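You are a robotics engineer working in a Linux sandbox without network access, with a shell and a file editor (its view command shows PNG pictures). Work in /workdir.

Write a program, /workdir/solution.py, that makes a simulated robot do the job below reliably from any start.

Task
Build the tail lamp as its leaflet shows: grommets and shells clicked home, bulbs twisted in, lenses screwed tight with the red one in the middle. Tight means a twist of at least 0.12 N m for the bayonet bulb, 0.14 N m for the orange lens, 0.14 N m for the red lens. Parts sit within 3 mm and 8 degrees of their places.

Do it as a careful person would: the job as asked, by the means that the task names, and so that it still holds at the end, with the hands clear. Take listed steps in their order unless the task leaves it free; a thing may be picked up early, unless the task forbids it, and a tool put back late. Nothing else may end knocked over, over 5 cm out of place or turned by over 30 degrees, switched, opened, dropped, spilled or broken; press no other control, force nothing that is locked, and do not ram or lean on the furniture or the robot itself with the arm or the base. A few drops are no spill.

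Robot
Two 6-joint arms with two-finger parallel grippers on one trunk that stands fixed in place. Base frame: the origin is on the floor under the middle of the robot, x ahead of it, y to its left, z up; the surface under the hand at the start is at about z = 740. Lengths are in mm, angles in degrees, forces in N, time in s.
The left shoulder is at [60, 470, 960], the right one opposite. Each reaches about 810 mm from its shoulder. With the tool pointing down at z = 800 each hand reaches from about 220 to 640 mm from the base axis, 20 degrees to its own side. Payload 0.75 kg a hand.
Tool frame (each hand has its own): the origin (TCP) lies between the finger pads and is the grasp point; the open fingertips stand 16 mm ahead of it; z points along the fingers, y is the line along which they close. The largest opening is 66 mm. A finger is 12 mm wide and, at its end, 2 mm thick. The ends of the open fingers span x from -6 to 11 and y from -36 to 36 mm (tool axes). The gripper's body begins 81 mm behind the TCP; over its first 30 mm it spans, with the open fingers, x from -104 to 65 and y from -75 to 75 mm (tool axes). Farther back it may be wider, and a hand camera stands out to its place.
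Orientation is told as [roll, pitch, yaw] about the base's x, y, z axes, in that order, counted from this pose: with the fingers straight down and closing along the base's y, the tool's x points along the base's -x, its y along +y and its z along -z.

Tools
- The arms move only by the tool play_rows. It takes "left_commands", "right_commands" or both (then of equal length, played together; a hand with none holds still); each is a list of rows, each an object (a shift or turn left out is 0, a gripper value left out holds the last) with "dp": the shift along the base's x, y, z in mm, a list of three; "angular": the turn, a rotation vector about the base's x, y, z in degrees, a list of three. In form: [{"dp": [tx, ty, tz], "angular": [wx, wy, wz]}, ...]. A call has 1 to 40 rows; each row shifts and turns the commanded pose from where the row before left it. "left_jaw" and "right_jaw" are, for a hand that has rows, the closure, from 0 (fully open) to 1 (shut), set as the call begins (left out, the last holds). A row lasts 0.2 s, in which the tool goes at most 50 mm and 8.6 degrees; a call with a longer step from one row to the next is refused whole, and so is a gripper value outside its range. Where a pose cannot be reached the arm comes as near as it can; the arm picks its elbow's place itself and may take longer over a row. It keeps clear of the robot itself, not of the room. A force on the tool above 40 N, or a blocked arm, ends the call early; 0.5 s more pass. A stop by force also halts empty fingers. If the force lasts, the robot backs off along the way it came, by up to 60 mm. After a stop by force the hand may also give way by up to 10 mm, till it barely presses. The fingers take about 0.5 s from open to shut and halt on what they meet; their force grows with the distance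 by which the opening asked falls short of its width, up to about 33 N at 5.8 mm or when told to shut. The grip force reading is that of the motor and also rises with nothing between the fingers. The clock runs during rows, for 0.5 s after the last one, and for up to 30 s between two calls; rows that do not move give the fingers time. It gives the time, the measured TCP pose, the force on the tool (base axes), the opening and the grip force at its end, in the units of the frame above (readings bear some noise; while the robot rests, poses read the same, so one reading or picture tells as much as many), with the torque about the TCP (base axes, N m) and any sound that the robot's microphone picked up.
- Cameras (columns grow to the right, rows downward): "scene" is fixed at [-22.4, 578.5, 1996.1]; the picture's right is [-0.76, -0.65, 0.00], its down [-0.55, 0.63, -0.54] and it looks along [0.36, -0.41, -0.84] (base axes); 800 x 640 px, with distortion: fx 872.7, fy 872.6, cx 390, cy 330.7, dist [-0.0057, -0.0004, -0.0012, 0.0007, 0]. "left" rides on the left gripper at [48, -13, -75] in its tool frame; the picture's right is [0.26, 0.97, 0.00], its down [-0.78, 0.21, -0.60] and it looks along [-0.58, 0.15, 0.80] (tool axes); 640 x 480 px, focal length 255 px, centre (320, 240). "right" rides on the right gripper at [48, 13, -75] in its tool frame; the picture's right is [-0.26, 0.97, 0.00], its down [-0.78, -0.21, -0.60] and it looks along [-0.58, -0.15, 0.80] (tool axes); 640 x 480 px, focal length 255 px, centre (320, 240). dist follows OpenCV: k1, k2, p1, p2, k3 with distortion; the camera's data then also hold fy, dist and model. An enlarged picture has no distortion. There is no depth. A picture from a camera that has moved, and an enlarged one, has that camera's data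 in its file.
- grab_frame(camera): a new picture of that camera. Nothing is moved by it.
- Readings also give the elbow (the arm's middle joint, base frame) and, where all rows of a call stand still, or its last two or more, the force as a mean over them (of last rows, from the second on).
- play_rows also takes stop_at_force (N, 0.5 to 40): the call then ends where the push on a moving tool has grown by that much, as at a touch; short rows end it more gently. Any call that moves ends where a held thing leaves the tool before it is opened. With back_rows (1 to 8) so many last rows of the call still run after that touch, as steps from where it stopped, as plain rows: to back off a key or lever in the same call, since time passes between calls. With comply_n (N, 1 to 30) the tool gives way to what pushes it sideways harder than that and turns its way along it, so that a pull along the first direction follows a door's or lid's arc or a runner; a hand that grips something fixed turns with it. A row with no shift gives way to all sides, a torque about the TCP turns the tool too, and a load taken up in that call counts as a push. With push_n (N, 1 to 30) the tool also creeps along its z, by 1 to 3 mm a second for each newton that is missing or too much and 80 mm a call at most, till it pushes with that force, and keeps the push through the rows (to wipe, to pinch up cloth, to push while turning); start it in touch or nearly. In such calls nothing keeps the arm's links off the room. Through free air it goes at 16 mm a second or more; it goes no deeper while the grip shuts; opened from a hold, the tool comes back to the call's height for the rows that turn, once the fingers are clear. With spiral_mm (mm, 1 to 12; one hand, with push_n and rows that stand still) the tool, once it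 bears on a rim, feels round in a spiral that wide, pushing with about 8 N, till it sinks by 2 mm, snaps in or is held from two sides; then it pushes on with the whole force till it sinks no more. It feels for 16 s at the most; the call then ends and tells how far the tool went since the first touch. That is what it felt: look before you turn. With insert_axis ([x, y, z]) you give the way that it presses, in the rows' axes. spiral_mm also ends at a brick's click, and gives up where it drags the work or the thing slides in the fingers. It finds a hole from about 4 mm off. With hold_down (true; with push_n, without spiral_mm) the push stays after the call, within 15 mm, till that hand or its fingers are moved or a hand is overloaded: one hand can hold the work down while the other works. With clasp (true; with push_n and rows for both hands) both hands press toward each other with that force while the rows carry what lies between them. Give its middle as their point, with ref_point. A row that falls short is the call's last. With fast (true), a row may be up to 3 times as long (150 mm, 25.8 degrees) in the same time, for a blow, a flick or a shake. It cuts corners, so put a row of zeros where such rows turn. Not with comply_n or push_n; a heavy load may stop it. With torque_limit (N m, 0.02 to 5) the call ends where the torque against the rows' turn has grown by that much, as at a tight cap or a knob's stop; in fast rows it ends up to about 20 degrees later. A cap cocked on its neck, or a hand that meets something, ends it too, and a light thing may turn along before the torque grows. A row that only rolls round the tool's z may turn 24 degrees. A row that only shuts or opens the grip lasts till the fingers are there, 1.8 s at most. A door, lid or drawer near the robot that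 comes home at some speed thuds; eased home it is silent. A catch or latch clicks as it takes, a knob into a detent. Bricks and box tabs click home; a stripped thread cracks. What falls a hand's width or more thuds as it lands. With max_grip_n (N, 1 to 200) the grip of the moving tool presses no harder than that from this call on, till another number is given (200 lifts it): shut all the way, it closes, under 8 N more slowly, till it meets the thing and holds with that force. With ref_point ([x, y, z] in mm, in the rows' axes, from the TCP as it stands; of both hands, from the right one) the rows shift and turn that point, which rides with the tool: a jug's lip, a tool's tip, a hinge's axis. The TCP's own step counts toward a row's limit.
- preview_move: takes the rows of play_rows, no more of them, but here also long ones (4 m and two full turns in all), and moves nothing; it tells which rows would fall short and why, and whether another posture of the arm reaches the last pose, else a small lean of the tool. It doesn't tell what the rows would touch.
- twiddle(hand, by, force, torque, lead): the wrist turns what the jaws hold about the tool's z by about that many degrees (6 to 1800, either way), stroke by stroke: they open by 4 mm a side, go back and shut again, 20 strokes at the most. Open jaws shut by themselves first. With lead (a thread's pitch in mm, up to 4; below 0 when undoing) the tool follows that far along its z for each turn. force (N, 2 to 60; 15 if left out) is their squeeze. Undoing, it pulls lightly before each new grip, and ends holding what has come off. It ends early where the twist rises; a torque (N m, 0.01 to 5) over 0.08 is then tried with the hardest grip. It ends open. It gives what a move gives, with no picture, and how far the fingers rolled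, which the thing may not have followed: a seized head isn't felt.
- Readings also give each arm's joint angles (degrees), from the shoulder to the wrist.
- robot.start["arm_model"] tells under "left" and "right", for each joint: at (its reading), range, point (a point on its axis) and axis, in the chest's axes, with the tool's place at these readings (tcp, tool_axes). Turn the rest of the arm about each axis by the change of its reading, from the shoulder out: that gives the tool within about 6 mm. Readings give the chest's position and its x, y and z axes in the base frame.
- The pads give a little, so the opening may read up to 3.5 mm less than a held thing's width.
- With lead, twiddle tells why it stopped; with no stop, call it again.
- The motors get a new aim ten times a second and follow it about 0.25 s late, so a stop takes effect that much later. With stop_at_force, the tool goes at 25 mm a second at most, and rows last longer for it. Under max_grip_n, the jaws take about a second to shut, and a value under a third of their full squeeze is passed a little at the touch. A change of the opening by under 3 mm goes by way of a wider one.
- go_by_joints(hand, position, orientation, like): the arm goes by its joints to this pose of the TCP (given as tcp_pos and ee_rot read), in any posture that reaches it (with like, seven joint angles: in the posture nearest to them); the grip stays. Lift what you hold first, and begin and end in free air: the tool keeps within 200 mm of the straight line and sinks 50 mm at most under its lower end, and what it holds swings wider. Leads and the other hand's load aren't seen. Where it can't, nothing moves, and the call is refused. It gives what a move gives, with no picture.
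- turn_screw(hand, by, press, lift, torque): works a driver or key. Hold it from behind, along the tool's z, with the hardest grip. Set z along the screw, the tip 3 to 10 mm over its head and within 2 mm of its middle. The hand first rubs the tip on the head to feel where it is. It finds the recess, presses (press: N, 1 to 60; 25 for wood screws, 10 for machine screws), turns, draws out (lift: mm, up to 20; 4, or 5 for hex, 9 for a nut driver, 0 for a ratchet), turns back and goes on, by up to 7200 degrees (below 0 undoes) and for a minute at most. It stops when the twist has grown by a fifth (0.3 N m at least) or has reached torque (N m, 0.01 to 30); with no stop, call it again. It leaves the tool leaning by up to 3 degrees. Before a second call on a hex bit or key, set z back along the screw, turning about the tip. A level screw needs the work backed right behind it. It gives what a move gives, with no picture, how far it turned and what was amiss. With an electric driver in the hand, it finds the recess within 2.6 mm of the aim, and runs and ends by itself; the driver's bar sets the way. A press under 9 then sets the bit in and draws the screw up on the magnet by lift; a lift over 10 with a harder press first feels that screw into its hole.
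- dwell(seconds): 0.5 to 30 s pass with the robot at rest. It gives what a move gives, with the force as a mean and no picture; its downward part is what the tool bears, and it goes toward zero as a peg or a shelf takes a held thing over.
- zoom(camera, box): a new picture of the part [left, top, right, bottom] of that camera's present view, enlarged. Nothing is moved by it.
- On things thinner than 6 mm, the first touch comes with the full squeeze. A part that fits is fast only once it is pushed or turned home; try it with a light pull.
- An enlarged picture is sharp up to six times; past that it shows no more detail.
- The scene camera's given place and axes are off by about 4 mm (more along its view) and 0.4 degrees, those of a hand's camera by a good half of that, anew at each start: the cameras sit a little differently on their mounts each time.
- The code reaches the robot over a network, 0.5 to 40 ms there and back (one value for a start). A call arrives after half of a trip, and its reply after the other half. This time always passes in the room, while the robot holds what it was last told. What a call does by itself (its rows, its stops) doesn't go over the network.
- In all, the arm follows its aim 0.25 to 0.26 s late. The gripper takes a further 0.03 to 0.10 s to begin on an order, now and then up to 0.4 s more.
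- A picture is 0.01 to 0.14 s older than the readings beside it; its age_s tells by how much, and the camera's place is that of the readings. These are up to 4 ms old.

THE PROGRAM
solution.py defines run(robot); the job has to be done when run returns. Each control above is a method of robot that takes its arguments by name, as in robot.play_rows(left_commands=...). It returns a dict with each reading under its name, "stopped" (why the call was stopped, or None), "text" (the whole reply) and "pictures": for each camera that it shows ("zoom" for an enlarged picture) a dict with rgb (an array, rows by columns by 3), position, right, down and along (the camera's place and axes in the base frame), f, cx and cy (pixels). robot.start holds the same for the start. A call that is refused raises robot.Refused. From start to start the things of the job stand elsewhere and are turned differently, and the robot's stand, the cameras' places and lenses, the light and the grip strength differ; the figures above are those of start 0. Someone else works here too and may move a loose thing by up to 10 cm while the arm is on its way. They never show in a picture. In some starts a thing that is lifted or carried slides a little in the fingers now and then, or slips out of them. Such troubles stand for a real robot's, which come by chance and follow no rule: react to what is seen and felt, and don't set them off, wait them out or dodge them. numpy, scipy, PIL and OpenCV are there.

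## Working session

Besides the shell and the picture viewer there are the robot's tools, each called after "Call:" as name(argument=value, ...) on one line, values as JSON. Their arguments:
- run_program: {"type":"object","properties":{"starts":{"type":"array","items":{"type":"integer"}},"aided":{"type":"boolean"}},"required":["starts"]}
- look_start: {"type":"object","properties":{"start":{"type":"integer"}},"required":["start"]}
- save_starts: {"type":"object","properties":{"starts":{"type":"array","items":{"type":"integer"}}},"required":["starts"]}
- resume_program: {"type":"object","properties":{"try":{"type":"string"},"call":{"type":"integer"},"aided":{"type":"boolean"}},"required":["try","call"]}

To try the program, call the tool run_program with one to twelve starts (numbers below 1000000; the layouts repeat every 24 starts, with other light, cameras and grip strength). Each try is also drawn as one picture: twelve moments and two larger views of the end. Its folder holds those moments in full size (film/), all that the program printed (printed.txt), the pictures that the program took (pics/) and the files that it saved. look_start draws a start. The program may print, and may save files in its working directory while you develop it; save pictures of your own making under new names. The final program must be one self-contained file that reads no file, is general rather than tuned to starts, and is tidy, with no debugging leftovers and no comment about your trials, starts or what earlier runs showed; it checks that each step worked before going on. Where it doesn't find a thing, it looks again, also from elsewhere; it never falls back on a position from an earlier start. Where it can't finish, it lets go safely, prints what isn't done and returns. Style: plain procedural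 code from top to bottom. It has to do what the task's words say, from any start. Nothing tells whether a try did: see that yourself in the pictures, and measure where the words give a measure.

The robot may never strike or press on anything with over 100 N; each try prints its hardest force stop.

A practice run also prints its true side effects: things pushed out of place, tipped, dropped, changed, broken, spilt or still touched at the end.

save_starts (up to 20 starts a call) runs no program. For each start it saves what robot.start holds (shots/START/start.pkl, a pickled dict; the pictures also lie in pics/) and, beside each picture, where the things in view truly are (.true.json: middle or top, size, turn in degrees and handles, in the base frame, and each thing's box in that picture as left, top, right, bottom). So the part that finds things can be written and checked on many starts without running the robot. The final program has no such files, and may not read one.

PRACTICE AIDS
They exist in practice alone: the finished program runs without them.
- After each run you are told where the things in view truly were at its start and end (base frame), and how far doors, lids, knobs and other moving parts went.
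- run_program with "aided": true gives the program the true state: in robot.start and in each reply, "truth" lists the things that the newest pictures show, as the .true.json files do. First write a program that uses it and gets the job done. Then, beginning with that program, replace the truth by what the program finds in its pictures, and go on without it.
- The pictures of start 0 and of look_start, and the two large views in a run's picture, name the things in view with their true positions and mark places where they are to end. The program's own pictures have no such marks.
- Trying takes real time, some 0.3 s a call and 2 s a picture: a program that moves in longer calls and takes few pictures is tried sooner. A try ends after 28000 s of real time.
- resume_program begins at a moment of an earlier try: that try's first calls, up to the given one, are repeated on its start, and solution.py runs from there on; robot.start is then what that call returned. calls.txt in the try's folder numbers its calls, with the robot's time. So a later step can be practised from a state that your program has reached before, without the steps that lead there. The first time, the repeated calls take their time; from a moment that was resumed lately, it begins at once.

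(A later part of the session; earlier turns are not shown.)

View /workdir/runs/052_start131/film.png

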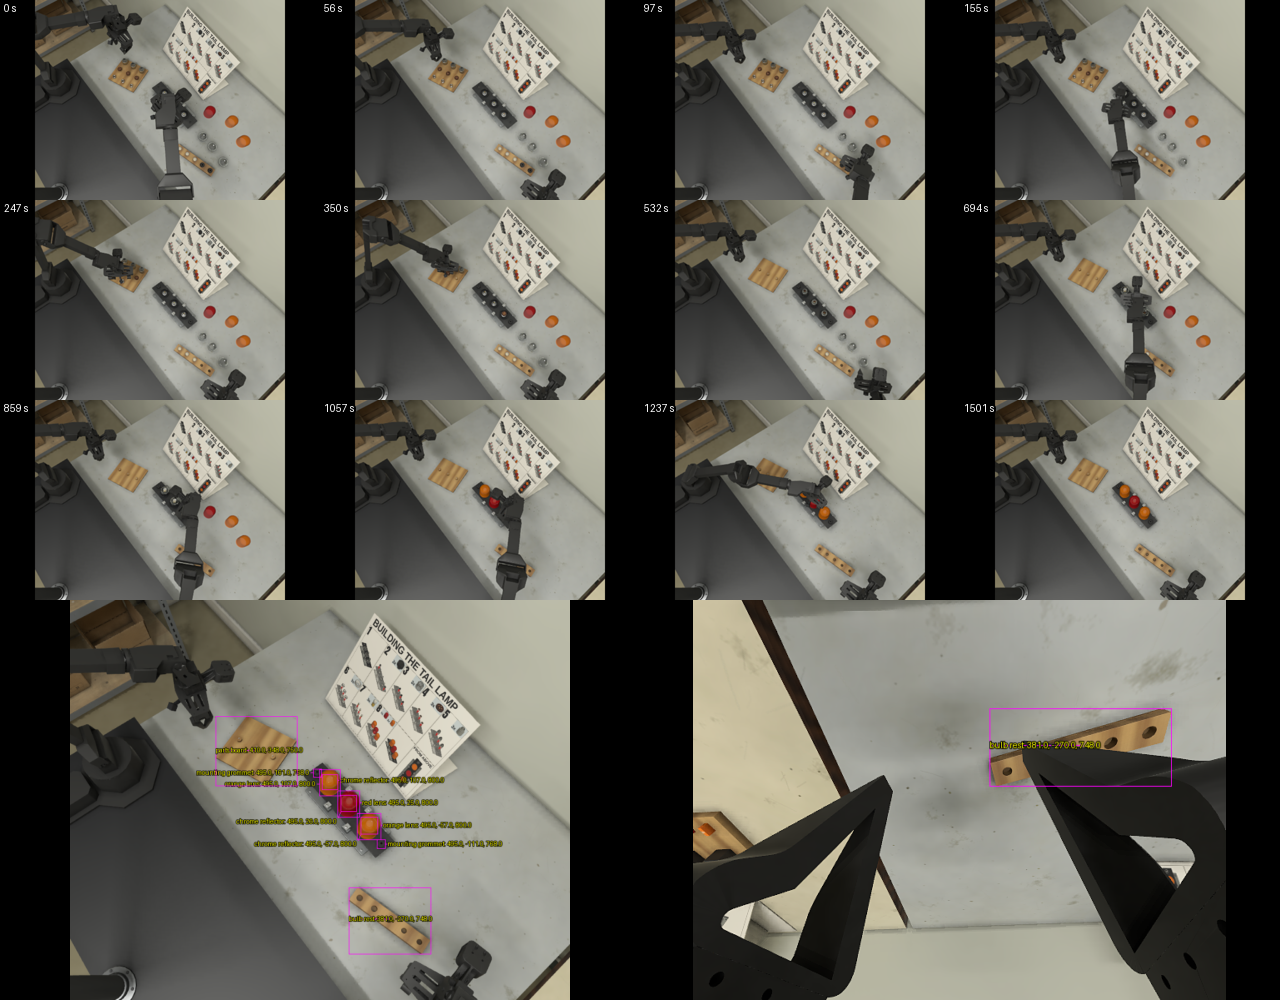

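Call:
run_program(starts=[140,141,142,143,144,145,146], aided=false)

```text
start 140: the program ran to its end; ended at 1574 s after 1081 calls; force stops 0; side effects: none; picture: runs/053_start140/film.png
truly, at the start (base frame, mm): coil spring middle [394.0, 407.0, 755.0], turned -118.0 degrees; brown rivet disc middle [445.0, 380.0, 759.0], turned -118.0 degrees; chrome reflector middle [524.0, -145.0, 747.0], turned -93.0 degrees; coil spring middle [366.0, 354.0, 755.0], turned -48.0 degrees; brown rivet disc middle [417.0, 327.0, 759.0], turned -93.0 degrees; chrome reflector middle [633.0, -248.0, 747.0], turned -85.0 degrees; coil spring middle [338.0, 301.0, 755.0], turned 22.0 degrees; brown rivet disc middle [390.0, 274.0, 759.0], turned -68.0 degrees; chrome reflector middle [557.0, -340.0, 747.0], turned -85.0 degrees; holder shell middle [496.0, 354.0, 767.0], turned -118.0 degrees; bayonet bulb middle [373.0, -111.0, 762.0], turned -89.0 degrees; orange lens middle [708.0, -251.0, 774.0], turned -100.0 degrees; holder shell middle [469.0, 300.0, 767.0], turned -118.0 degrees; bayonet bulb middle [374.0, -156.0, 762.0], turned -89.0 degrees; red lens middle [633.0, -162.0, 774.0], turned -68.0 degrees; holder shell middle [441.0, 247.0, 767.0], turned -118.0 degrees
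truly, at the end (base frame, mm): chrome reflector middle [495.0, -58.0, 800.0], turned -14.0 degrees; chrome reflector middle [495.0, 26.0, 800.0], turned -64.0 degrees; chrome reflector middle [495.0, 107.0, 800.0], turned -68.0 degrees; holder shell middle [495.0, 107.0, 786.0], turned -137.0 degrees; bayonet bulb middle [495.0, 107.0, 809.0], turned -152.0 degrees; orange lens middle [495.0, -57.0, 800.0], turned -90.0 degrees; holder shell middle [495.0, 25.0, 786.0], turned 179.0 degrees; bayonet bulb middle [495.0, 25.0, 809.0], turned 136.0 degrees; red lens middle [495.0, 25.0, 800.0], turned -64.0 degrees; holder shell middle [495.0, -57.0, 786.0], turned 173.0 degrees; bayonet bulb middle [495.0, -57.0, 809.0], turned -155.0 degrees; orange lens middle [495.0, 107.0, 800.0], turned -94.0 degrees; mounting grommet middle [495.0, 161.0, 768.0], turned -74.0 degrees; mounting grommet middle [495.0, -111.0, 768.0], turned -107.0 degrees; parts board middle [418.0, 327.0, 750.0], turned -117.0 degrees; bulb rest middle [378.0, -199.0, 748.0], turned -88.0 degrees
The tail lamp is built.

start 141: the program ran to its end; ended at 1571 s after 1087 calls; force stops 0; side effects: none; picture: runs/053_start141/film.png
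truly, at the start (base frame, mm): coil spring middle [401.0, 349.0, 755.0], turned -88.0 degrees; brown rivet disc middle [459.0, 351.0, 759.0], turned -88.0 degrees; chrome reflector middle [609.0, -155.0, 747.0], turned -100.0 degrees; coil spring middle [403.0, 289.0, 755.0], turned -18.0 degrees; brown rivet disc middle [460.0, 291.0, 759.0], turned -63.0 degrees; chrome reflector middle [543.0, -239.0, 747.0], turned -90.0 degrees; coil spring middle [404.0, 229.0, 755.0], turned 52.0 degrees; brown rivet disc middle [462.0, 231.0, 759.0], turned -38.0 degrees; chrome reflector middle [467.0, -376.0, 747.0], turned -63.0 degrees; holder shell middle [517.0, 353.0, 767.0], turned -88.0 degrees; bayonet bulb middle [369.0, -91.0, 762.0], turned -62.0 degrees; orange lens middle [615.0, -248.0, 774.0], turned -92.0 degrees; holder shell middle [518.0, 293.0, 767.0], turned -88.0 degrees; bayonet bulb middle [391.0, -131.0, 762.0], turned -62.0 degrees; red lens middle [613.0, -67.0, 774.0], turned -111.0 degrees; holder shell middle [520.0, 233.0, 767.0], turned -88.0 degrees
truly, at the end (base frame, mm): chrome reflector middle [495.0, -57.0, 800.0], turned -66.0 degrees; chrome reflector middle [495.0, 25.0, 800.0], turned -19.0 degrees; chrome reflector middle [495.0, 107.0, 800.0], turned -42.0 degrees; holder shell middle [495.0, 25.0, 786.0], turned -99.0 degrees; bayonet bulb middle [495.0, 107.0, 809.0], turned -125.0 degrees; orange lens middle [495.0, 107.0, 800.0], turned -5.0 degrees; holder shell middle [495.0, 107.0, 786.0], turned -107.0 degrees; bayonet bulb middle [495.0, 25.0, 809.0], turned -125.0 degrees; red lens middle [495.0, 25.0, 800.0], turned -122.0 degrees; holder shell middle [495.0, -57.0, 786.0], turned -158.0 degrees; bayonet bulb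 middle [495.0, -57.0, 809.0], turned -143.0 degrees; orange lens middle [495.0, -57.0, 800.0], turned -78.0 degrees; mounting grommet middle [495.0, 161.0, 768.0], turned 39.0 degrees; mounting grommet middle [495.0, -111.0, 768.0], turned -51.0 degrees; parts board middle [463.0, 290.0, 750.0], turned -88.0 degrees; bulb rest middle [415.0, -174.0, 748.0], turned -63.0 degrees
The tail lamp is built.

start 142: the program ran to its end; ended at 1482 s after 1028 calls; force stops 0; side effects: none; picture: runs/053_start142/film.png
truly, at the start (base frame, mm): coil spring middle [469.0, 394.0, 755.0], turned -94.0 degrees; brown rivet disc middle [527.0, 390.0, 759.0], turned -94.0 degrees; chrome reflector middle [539.0, -208.0, 747.0], turned -90.0 degrees; coil spring middle [464.0, 335.0, 755.0], turned -24.0 degrees; brown rivet disc middle [522.0, 330.0, 759.0], turned -69.0 degrees; chrome reflector middle [471.0, -213.0, 747.0], turned -110.0 degrees; coil spring middle [460.0, 275.0, 755.0], turned 46.0 degrees; brown rivet disc middle [518.0, 270.0, 759.0], turned -44.0 degrees; chrome reflector middle [553.0, -290.0, 747.0], turned -119.0 degrees; holder shell middle [585.0, 385.0, 767.0], turned -94.0 degrees; bayonet bulb middle [310.0, -82.0, 762.0], turned -65.0 degrees; orange lens middle [675.0, -258.0, 774.0], turned -70.0 degrees; holder shell middle [580.0, 326.0, 767.0], turned -94.0 degrees; bayonet bulb middle [330.0, -122.0, 762.0], turned -65.0 degrees; red lens middle [611.0, -168.0, 774.0], turned -83.0 degrees; holder shell middle [575.0, 266.0, 767.0], turned -94.0 degrees
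truly, at the end (base frame, mm): chrome reflector middle [495.0, 25.0, 800.0], turned -40.0 degrees; chrome reflector middle [495.0, -57.0, 800.0], turned -103.0 degrees; chrome reflector middle [495.0, 106.0, 800.0], turned -126.0 degrees; holder shell middle [495.0, 25.0, 786.0], turned -130.0 degrees; bayonet bulb middle [495.0, 107.0, 809.0], turned -124.0 degrees; orange lens middle [495.0, -57.0, 800.0], turned -38.0 degrees; holder shell middle [495.0, 107.0, 786.0], turned -117.0 degrees; bayonet bulb middle [495.0, 25.0, 809.0], turned -112.0 degrees; red lens middle [495.0, 25.0, 800.0], turned -58.0 degrees; holder shell middle [495.0, -57.0, 786.0], turned -167.0 degrees; bayonet bulb middle [495.0, -57.0, 809.0], turned -141.0 degrees; orange lens middle [495.0, 107.0, 800.0], turned -82.0 degrees; mounting grommet middle [495.0, 161.0, 768.0], turned -135.0 degrees; mounting grommet middle [495.0, -111.0, 768.0], turned -107.0 degrees; parts board middle [524.0, 333.0, 750.0], turned -94.0 degrees; bulb rest middle [345.0, -158.0, 748.0], turned -64.0 degrees
The tail lamp is built.

start 143: the program ran to its end; ended at 1447 s after 1009 calls; force stops 0; side effects: none; picture: runs/053_start143/film.png
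truly, at the start (base frame, mm): coil spring middle [396.0, 398.0, 755.0], turned -97.0 degrees; brown rivet disc middle [453.0, 391.0, 759.0], turned -97.0 degrees; chrome reflector middle [536.0, -174.0, 747.0], turned -121.0 degrees; coil spring middle [389.0, 339.0, 755.0], turned -27.0 degrees; brown rivet disc middle [446.0, 332.0, 759.0], turned -72.0 degrees; chrome reflector middle [486.0, -253.0, 747.0], turned -91.0 degrees; coil spring middle [381.0, 279.0, 755.0], turned 43.0 degrees; brown rivet disc middle [439.0, 272.0, 759.0], turned -47.0 degrees; chrome reflector middle [603.0, -272.0, 747.0], turned -116.0 degrees; holder shell middle [511.0, 384.0, 767.0], turned -97.0 degrees; bayonet bulb middle [347.0, -202.0, 762.0], turned -70.0 degrees; orange lens middle [731.0, -185.0, 774.0], turned -75.0 degrees; holder shell middle [504.0, 325.0, 767.0], turned -97.0 degrees; bayonet bulb middle [363.0, -244.0, 762.0], turned -70.0 degrees; red lens middle [624.0, -168.0, 774.0], turned -84.0 degrees; holder shell middle [497.0, 265.0, 767.0], turned -97.0 degrees
truly, at the end (base frame, mm): chrome reflector middle [495.0, 25.0, 800.0], turned -123.0 degrees; chrome reflector middle [495.0, -58.0, 800.0], turned -74.0 degrees; chrome reflector middle [495.0, 107.0, 800.0], turned -113.0 degrees; holder shell middle [495.0, -57.0, 786.0], turned -88.0 degrees; bayonet bulb middle [495.0, -57.0, 809.0], turned -158.0 degrees; orange lens middle [495.0, -57.0, 800.0], turned -15.0 degrees; holder shell middle [495.0, 25.0, 786.0], turned -93.0 degrees; bayonet bulb middle [495.0, 25.0, 809.0], turned 160.0 degrees; red lens middle [495.0, 25.0, 800.0], turned -75.0 degrees; holder shell middle [495.0, 107.0, 786.0], turned -113.0 degrees; bayonet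 bulb middle [495.0, 107.0, 809.0], turned -152.0 degrees; orange lens middle [495.0, 107.0, 800.0], turned -36.0 degrees; mounting grommet middle [495.0, 161.0, 768.0], turned -14.0 degrees; bulb rest middle [380.0, -286.0, 748.0], turned -72.0 degrees; parts board middle [446.0, 332.0, 750.0], turned -97.0 degrees
The tail lamp is built.

start 144: the program ran to its end; ended at 1488 s after 1016 calls; force stops 0; side effects: none; picture: runs/053_start144/film.png
truly, at the start (base frame, mm): coil spring middle [411.0, 399.0, 755.0], turned -124.0 degrees; brown rivet disc middle [459.0, 366.0, 759.0], turned -124.0 degrees; chrome reflector middle [486.0, -195.0, 747.0], turned -57.0 degrees; coil spring middle [377.0, 349.0, 755.0], turned -54.0 degrees; brown rivet disc middle [425.0, 317.0, 759.0], turned -99.0 degrees; chrome reflector middle [562.0, -155.0, 747.0], turned -69.0 degrees; coil spring middle [344.0, 299.0, 755.0], turned 16.0 degrees; brown rivet disc middle [392.0, 267.0, 759.0], turned -74.0 degrees; chrome reflector middle [494.0, -359.0, 747.0], turned -65.0 degrees; holder shell middle [507.0, 334.0, 767.0], turned -124.0 degrees; bayonet bulb middle [387.0, -97.0, 762.0], turned -99.0 degrees; orange lens middle [642.0, -261.0, 774.0], turned -95.0 degrees; holder shell middle [474.0, 284.0, 767.0], turned -124.0 degrees; bayonet bulb middle [379.0, -141.0, 762.0], turned -99.0 degrees; red lens middle [649.0, -136.0, 774.0], turned -88.0 degrees; holder shell middle [440.0, 234.0, 767.0], turned -124.0 degrees
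truly, at the end (base frame, mm): chrome reflector middle [495.0, -57.0, 800.0], turned -46.0 degrees; chrome reflector middle [495.0, 25.0, 800.0], turned -61.0 degrees; chrome reflector middle [495.0, 107.0, 800.0], turned -53.0 degrees; holder shell middle [495.0, -57.0, 786.0], turned -120.0 degrees; bayonet bulb middle [495.0, 107.0, 809.0], turned -158.0 degrees; orange lens middle [495.0, 107.0, 800.0], turned -31.0 degrees; holder shell middle [495.0, 107.0, 786.0], turned -141.0 degrees; bayonet bulb middle [495.0, 25.0, 809.0], turned -171.0 degrees; red lens middle [495.0, 25.0, 800.0], turned -64.0 degrees; holder shell middle [495.0, 25.0, 786.0], turned -137.0 degrees; bayonet bulb middle [495.0, -57.0, 809.0], turned -168.0 degrees; orange lens middle [495.0, -57.0, 800.0], turned -14.0 degrees; mounting grommet middle [495.0, 161.0, 768.0], turned -68.0 degrees; mounting grommet middle [495.0, -111.0, 768.0], turned -101.0 degrees; parts board middle [426.0, 314.0, 750.0], turned -123.0 degrees; bulb rest middle [372.0, -180.0, 748.0], turned -98.0 degrees
The tail lamp is built.

start 145: the program ran to its end; ended at 1565 s after 1075 calls; force stops 0; side effects: none; picture: runs/053_start145/film.png
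truly, at the start (base frame, mm): coil spring middle [338.0, 288.0, 755.0], turned -57.0 degrees; brown rivet disc middle [386.0, 320.0, 759.0], turned -57.0 degrees; chrome reflector middle [546.0, -145.0, 747.0], turned -91.0 degrees; coil spring middle [370.0, 238.0, 755.0], turned 13.0 degrees; brown rivet disc middle [419.0, 269.0, 759.0], turned -32.0 degrees; chrome reflector middle [520.0, -268.0, 747.0], turned -75.0 degrees; coil spring middle [403.0, 187.0, 755.0], turned 83.0 degrees; brown rivet disc middle [452.0, 219.0, 759.0], turned -7.0 degrees; chrome reflector middle [503.0, -382.0, 747.0], turned -60.0 degrees; holder shell middle [435.0, 351.0, 767.0], turned -57.0 degrees; bayonet bulb middle [420.0, -227.0, 762.0], turned -88.0 degrees; orange lens middle [732.0, -186.0, 774.0], turned -85.0 degrees; holder shell middle [468.0, 301.0, 767.0], turned -57.0 degrees; bayonet bulb middle [422.0, -272.0, 762.0], turned -88.0 degrees; red lens middle [618.0, -197.0, 774.0], turned -97.0 degrees; holder shell middle [500.0, 251.0, 767.0], turned -57.0 degrees
truly, at the end (base frame, mm): chrome reflector middle [495.0, -57.0, 800.0], turned -62.0 degrees; chrome reflector middle [495.0, 26.0, 800.0], turned -77.0 degrees; chrome reflector middle [495.0, 107.0, 800.0], turned -52.0 degrees; holder shell middle [495.0, -57.0, 786.0], turned -48.0 degrees; bayonet bulb middle [495.0, 25.0, 809.0], turned 155.0 degrees; orange lens middle [495.0, -57.0, 800.0], turned -19.0 degrees; holder shell middle [495.0, 107.0, 786.0], turned -75.0 degrees; red lens middle [495.0, 25.0, 800.0], turned -70.0 degrees; holder shell middle [495.0, 25.0, 786.0], turned -77.0 degrees; bayonet bulb middle [495.0, 107.0, 809.0], turned -170.0 degrees; orange lens middle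 [495.0, 107.0, 800.0], turned -4.0 degrees; mounting grommet middle [495.0, 161.0, 768.0], turned -76.0 degrees; mounting grommet middle [495.0, -111.0, 768.0], turned -58.0 degrees; bulb rest middle [431.0, -318.0, 748.0], turned -88.0 degrees; parts board middle [420.0, 271.0, 750.0], turned -57.0 degrees
The tail lamp is built.

start 146: the program ran to its end; ended at 1499 s after 1034 calls; force stops 0; side effects: none; picture: runs/053_start146/film.png
truly, at the start (base frame, mm): coil spring middle [383.0, 350.0, 755.0], turned -71.0 degrees; brown rivet disc middle [437.0, 369.0, 759.0], turned -71.0 degrees; chrome reflector middle [573.0, -140.0, 747.0], turned -94.0 degrees; coil spring middle [402.0, 293.0, 755.0], turned -1.0 degrees; brown rivet disc middle [457.0, 312.0, 759.0], turned -46.0 degrees; chrome reflector middle [535.0, -244.0, 747.0], turned -113.0 degrees; coil spring middle [422.0, 236.0, 755.0], turned 69.0 degrees; brown rivet disc middle [477.0, 255.0, 759.0], turned -21.0 degrees; chrome reflector middle [576.0, -381.0, 747.0], turned -68.0 degrees; holder shell middle [492.0, 388.0, 767.0], turned -71.0 degrees; bayonet bulb middle [404.0, -193.0, 762.0], turned -81.0 degrees; orange lens middle [697.0, -257.0, 774.0], turned -111.0 degrees; holder shell middle [512.0, 331.0, 767.0], turned -71.0 degrees; bayonet bulb middle [411.0, -237.0, 762.0], turned -81.0 degrees; red lens middle [669.0, -156.0, 774.0], turned -103.0 degrees; holder shell middle [532.0, 274.0, 767.0], turned -71.0 degrees
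truly, at the end (base frame, mm): chrome reflector middle [495.0, 25.0, 800.0], turned -69.0 degrees; chrome reflector middle [495.0, -58.0, 800.0], turned -92.0 degrees; chrome reflector middle [495.0, 107.0, 800.0], turned -63.0 degrees; holder shell middle [495.0, 107.0, 786.0], turned -100.0 degrees; bayonet bulb middle [495.0, -57.0, 809.0], turned -148.0 degrees; orange lens middle [495.0, -57.0, 800.0], turned -82.0 degrees; holder shell middle [495.0, 25.0, 786.0], turned -84.0 degrees; bayonet bulb middle [495.0, 25.0, 809.0], turned 169.0 degrees; red lens middle [495.0, 25.0, 800.0], turned -79.0 degrees; bayonet bulb middle [495.0, 107.0, 809.0], turned -178.0 degrees; orange lens middle [495.0, 107.0, 800.0], turned -14.0 degrees; mounting grommet middle [495.0, 161.0, 768.0], turned -115.0 degrees; mounting grommet middle [495.0, -111.0, 768.0], turned -56.0 degrees; parts board middle [458.0, 312.0, 750.0], turned -71.0 degrees; bulb rest middle [423.0, -283.0, 748.0], turned -81.0 degrees
The tail lamp is built.
```

```bash
cd /workdir; cmp solution.py tmp/final_052.py && echo same; for d in runs/052_* runs/053_*; do echo "$d joints=$(grep -c go_by_joints $d/calls.txt) pics=$(ls $d/pics/*.png | wc -l) printed=$(cat $d/printed.txt | tr '\n' '|')"; awk '{print $4}' $d/calls.txt | sort | uniq -c | tr '\n' ' '; echo; done; ls runs/053_start143/film; ls runs/053_start143/pics/*.png | tail -12
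```

```text
same
runs/052_start130 joints=2 pics=146 printed=The tail lamp is built.|
      2 go_by_joints      31 grab_frame     950 play_rows     112 zoom 
runs/052_start131 joints=2 pics=151 printed=The tail lamp is built.|
      2 go_by_joints      31 grab_frame     903 play_rows     117 zoom 
runs/052_start132 joints=3 pics=151 printed=The tail lamp is built.|
      3 go_by_joints      31 grab_frame     856 play_rows     117 zoom 
runs/053_start140 joints=2 pics=152 printed=The tail lamp is built.|
      2 go_by_joints      31 grab_frame     930 play_rows     118 zoom 
runs/053_start141 joints=2 pics=155 printed=The tail lamp is built.|
      2 go_by_joints      33 grab_frame     933 play_rows     119 zoom 
runs/053_start142 joints=2 pics=151 printed=The tail lamp is built.|
      2 go_by_joints      31 grab_frame     878 play_rows     117 zoom 
runs/053_start143 joints=2 pics=151 printed=The tail lamp is built.|
      2 go_by_joints      31 grab_frame     859 play_rows     117 zoom 
runs/053_start144 joints=2 pics=159 printed=The tail lamp is built.|
      2 go_by_joints      31 grab_frame     858 play_rows     125 zoom 
runs/053_start145 joints=3 pics=151 printed=The tail lamp is built.|
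      3 go_by_joints      31 grab_frame     924 play_rows     117 zoom 
runs/053_start146 joints=2 pics=152 printed=The tail lamp is built.|
      2 go_by_joints      33 grab_frame     883 play_rows     116 zoom 
00_0s.png
01_42s.png
02_102s.png
03_150s.png
04_242s.png
05_341s.png
06_537s.png
07_733s.png
08_906s.png
09_1058s.png
10_1304s.png
11_1447s.png
runs/053_start143/pics/746_zoom.png
runs/053_start143/pics/753_zoom.png
runs/053_start143/pics/759_zoom.png
runs/053_start143/pics/761_zoom.png
runs/053_start143/pics/762_right.png
runs/053_start143/pics/771_zoom.png
runs/053_start143/pics/772_zoom.png
runs/053_start143/pics/780_zoom.png
runs/053_start143/pics/794_zoom.png
runs/053_start143/pics/796_zoom.png
runs/053_start143/pics/890_zoom.png
runs/053_start143/pics/984_zoom.png
```

View /workdir/runs/053_start143/film.png

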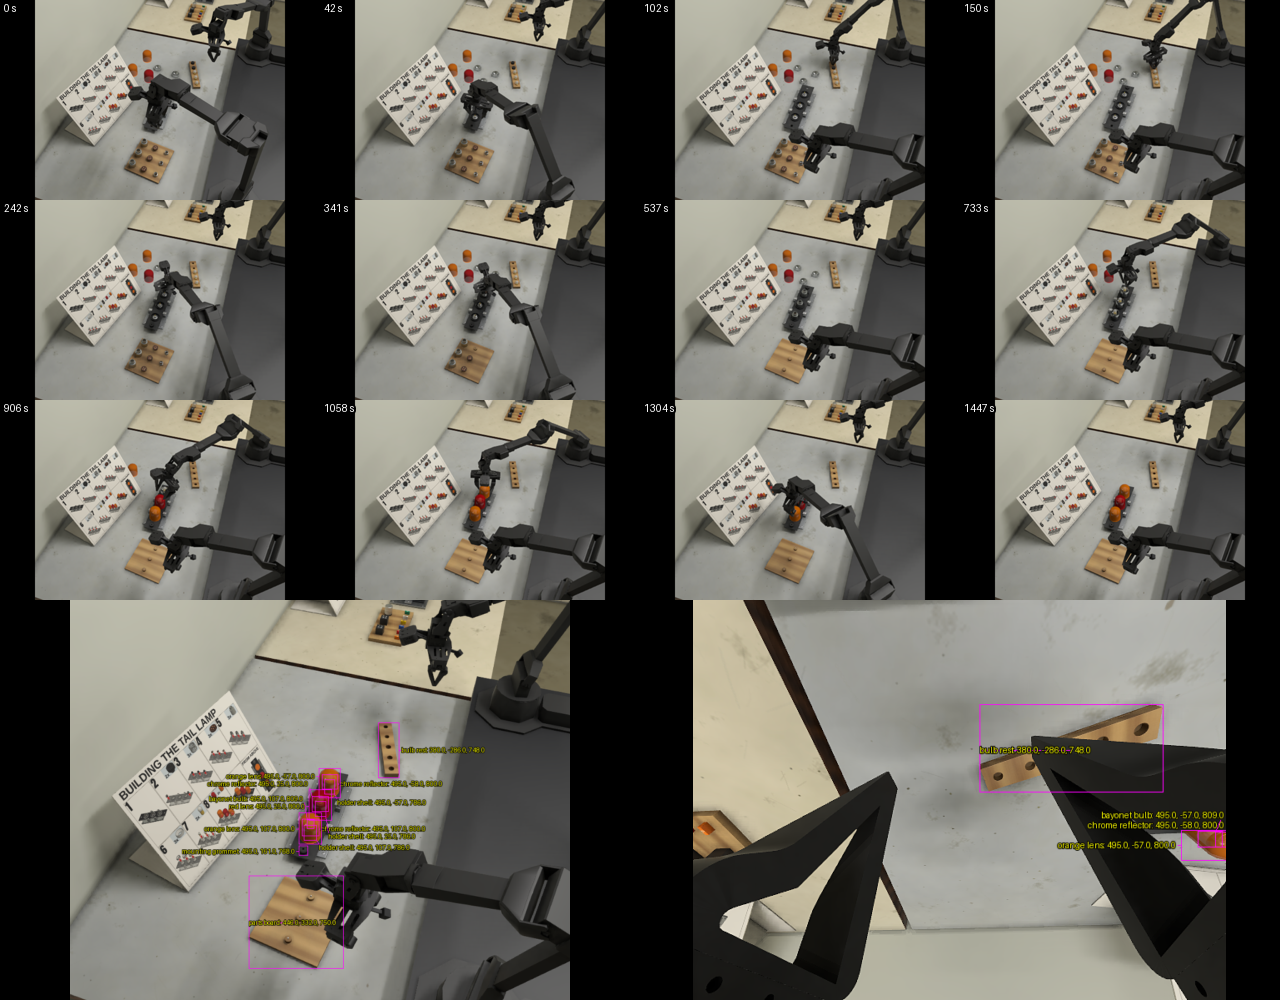

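```bash
cd /workdir; cat > tmp/mont53.py <<'EOF'
import sys, glob, os
from PIL import Image, ImageDraw
def mont(run, lo, hi, out, n=24, w=320, h=240, cols=6):
    fs=[f for f in sorted(glob.glob(f'runs/{run}/pics/*.png'), key=lambda f:int(os.path.basename(f).split('_')[0])) if lo<=int(os.path.basename(f).split('_')[0])<=hi][:n]
    rows=(len(fs)+cols-1)//cols
    M=Image.new('RGB',(cols*w,rows*h))
    for i,f in enumerate(fs):
        im=Image.open(f).convert('RGB'); im.thumbnail((w,h)); ImageDraw.Draw(im).text((3,3),os.path.basename(f),fill=(255,255,0))
        M.paste(im,((i%cols)*w,(i//cols)*h))
    M.save(out)
mont('053_start143',690,1000,'tmp/m143.png')
mont('053_start145',660,1100,'tmp/m145.png',n=30)
mont('053_start146',400,560,'tmp/m146.png',n=30)
mont('052_start131',640,1100,'tmp/m131.png',n=30)
EOF
python3 tmp/mont53.py; grep -n go_by_joints runs/052_start13[02]/calls.txt runs/053_start14[45]/calls.txt; grep -n "go_by_joints" solution.py
```

```text
runs/052_start130/calls.txt:1:1 0.8 s go_by_joints
runs/052_start130/calls.txt:2:2 1.5 s go_by_joints
runs/052_start132/calls.txt:1:1 0.8 s go_by_joints
runs/052_start132/calls.txt:2:2 1.5 s go_by_joints
runs/052_start132/calls.txt:917:917 1312.8 s go_by_joints
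runs/053_start144/calls.txt:1:1 0.8 s go_by_joints
runs/053_start144/calls.txt:2:2 1.5 s go_by_joints
runs/053_start145/calls.txt:1:1 0.8 s go_by_joints
runs/053_start145/calls.txt:2:2 1.5 s go_by_joints
runs/053_start145/calls.txt:651:651 861.8 s go_by_joints
201:        note(w, w.robot.go_by_joints(hand=hand, position=arm.aim[0].tolist(), orientation=angles.tolist(),
```

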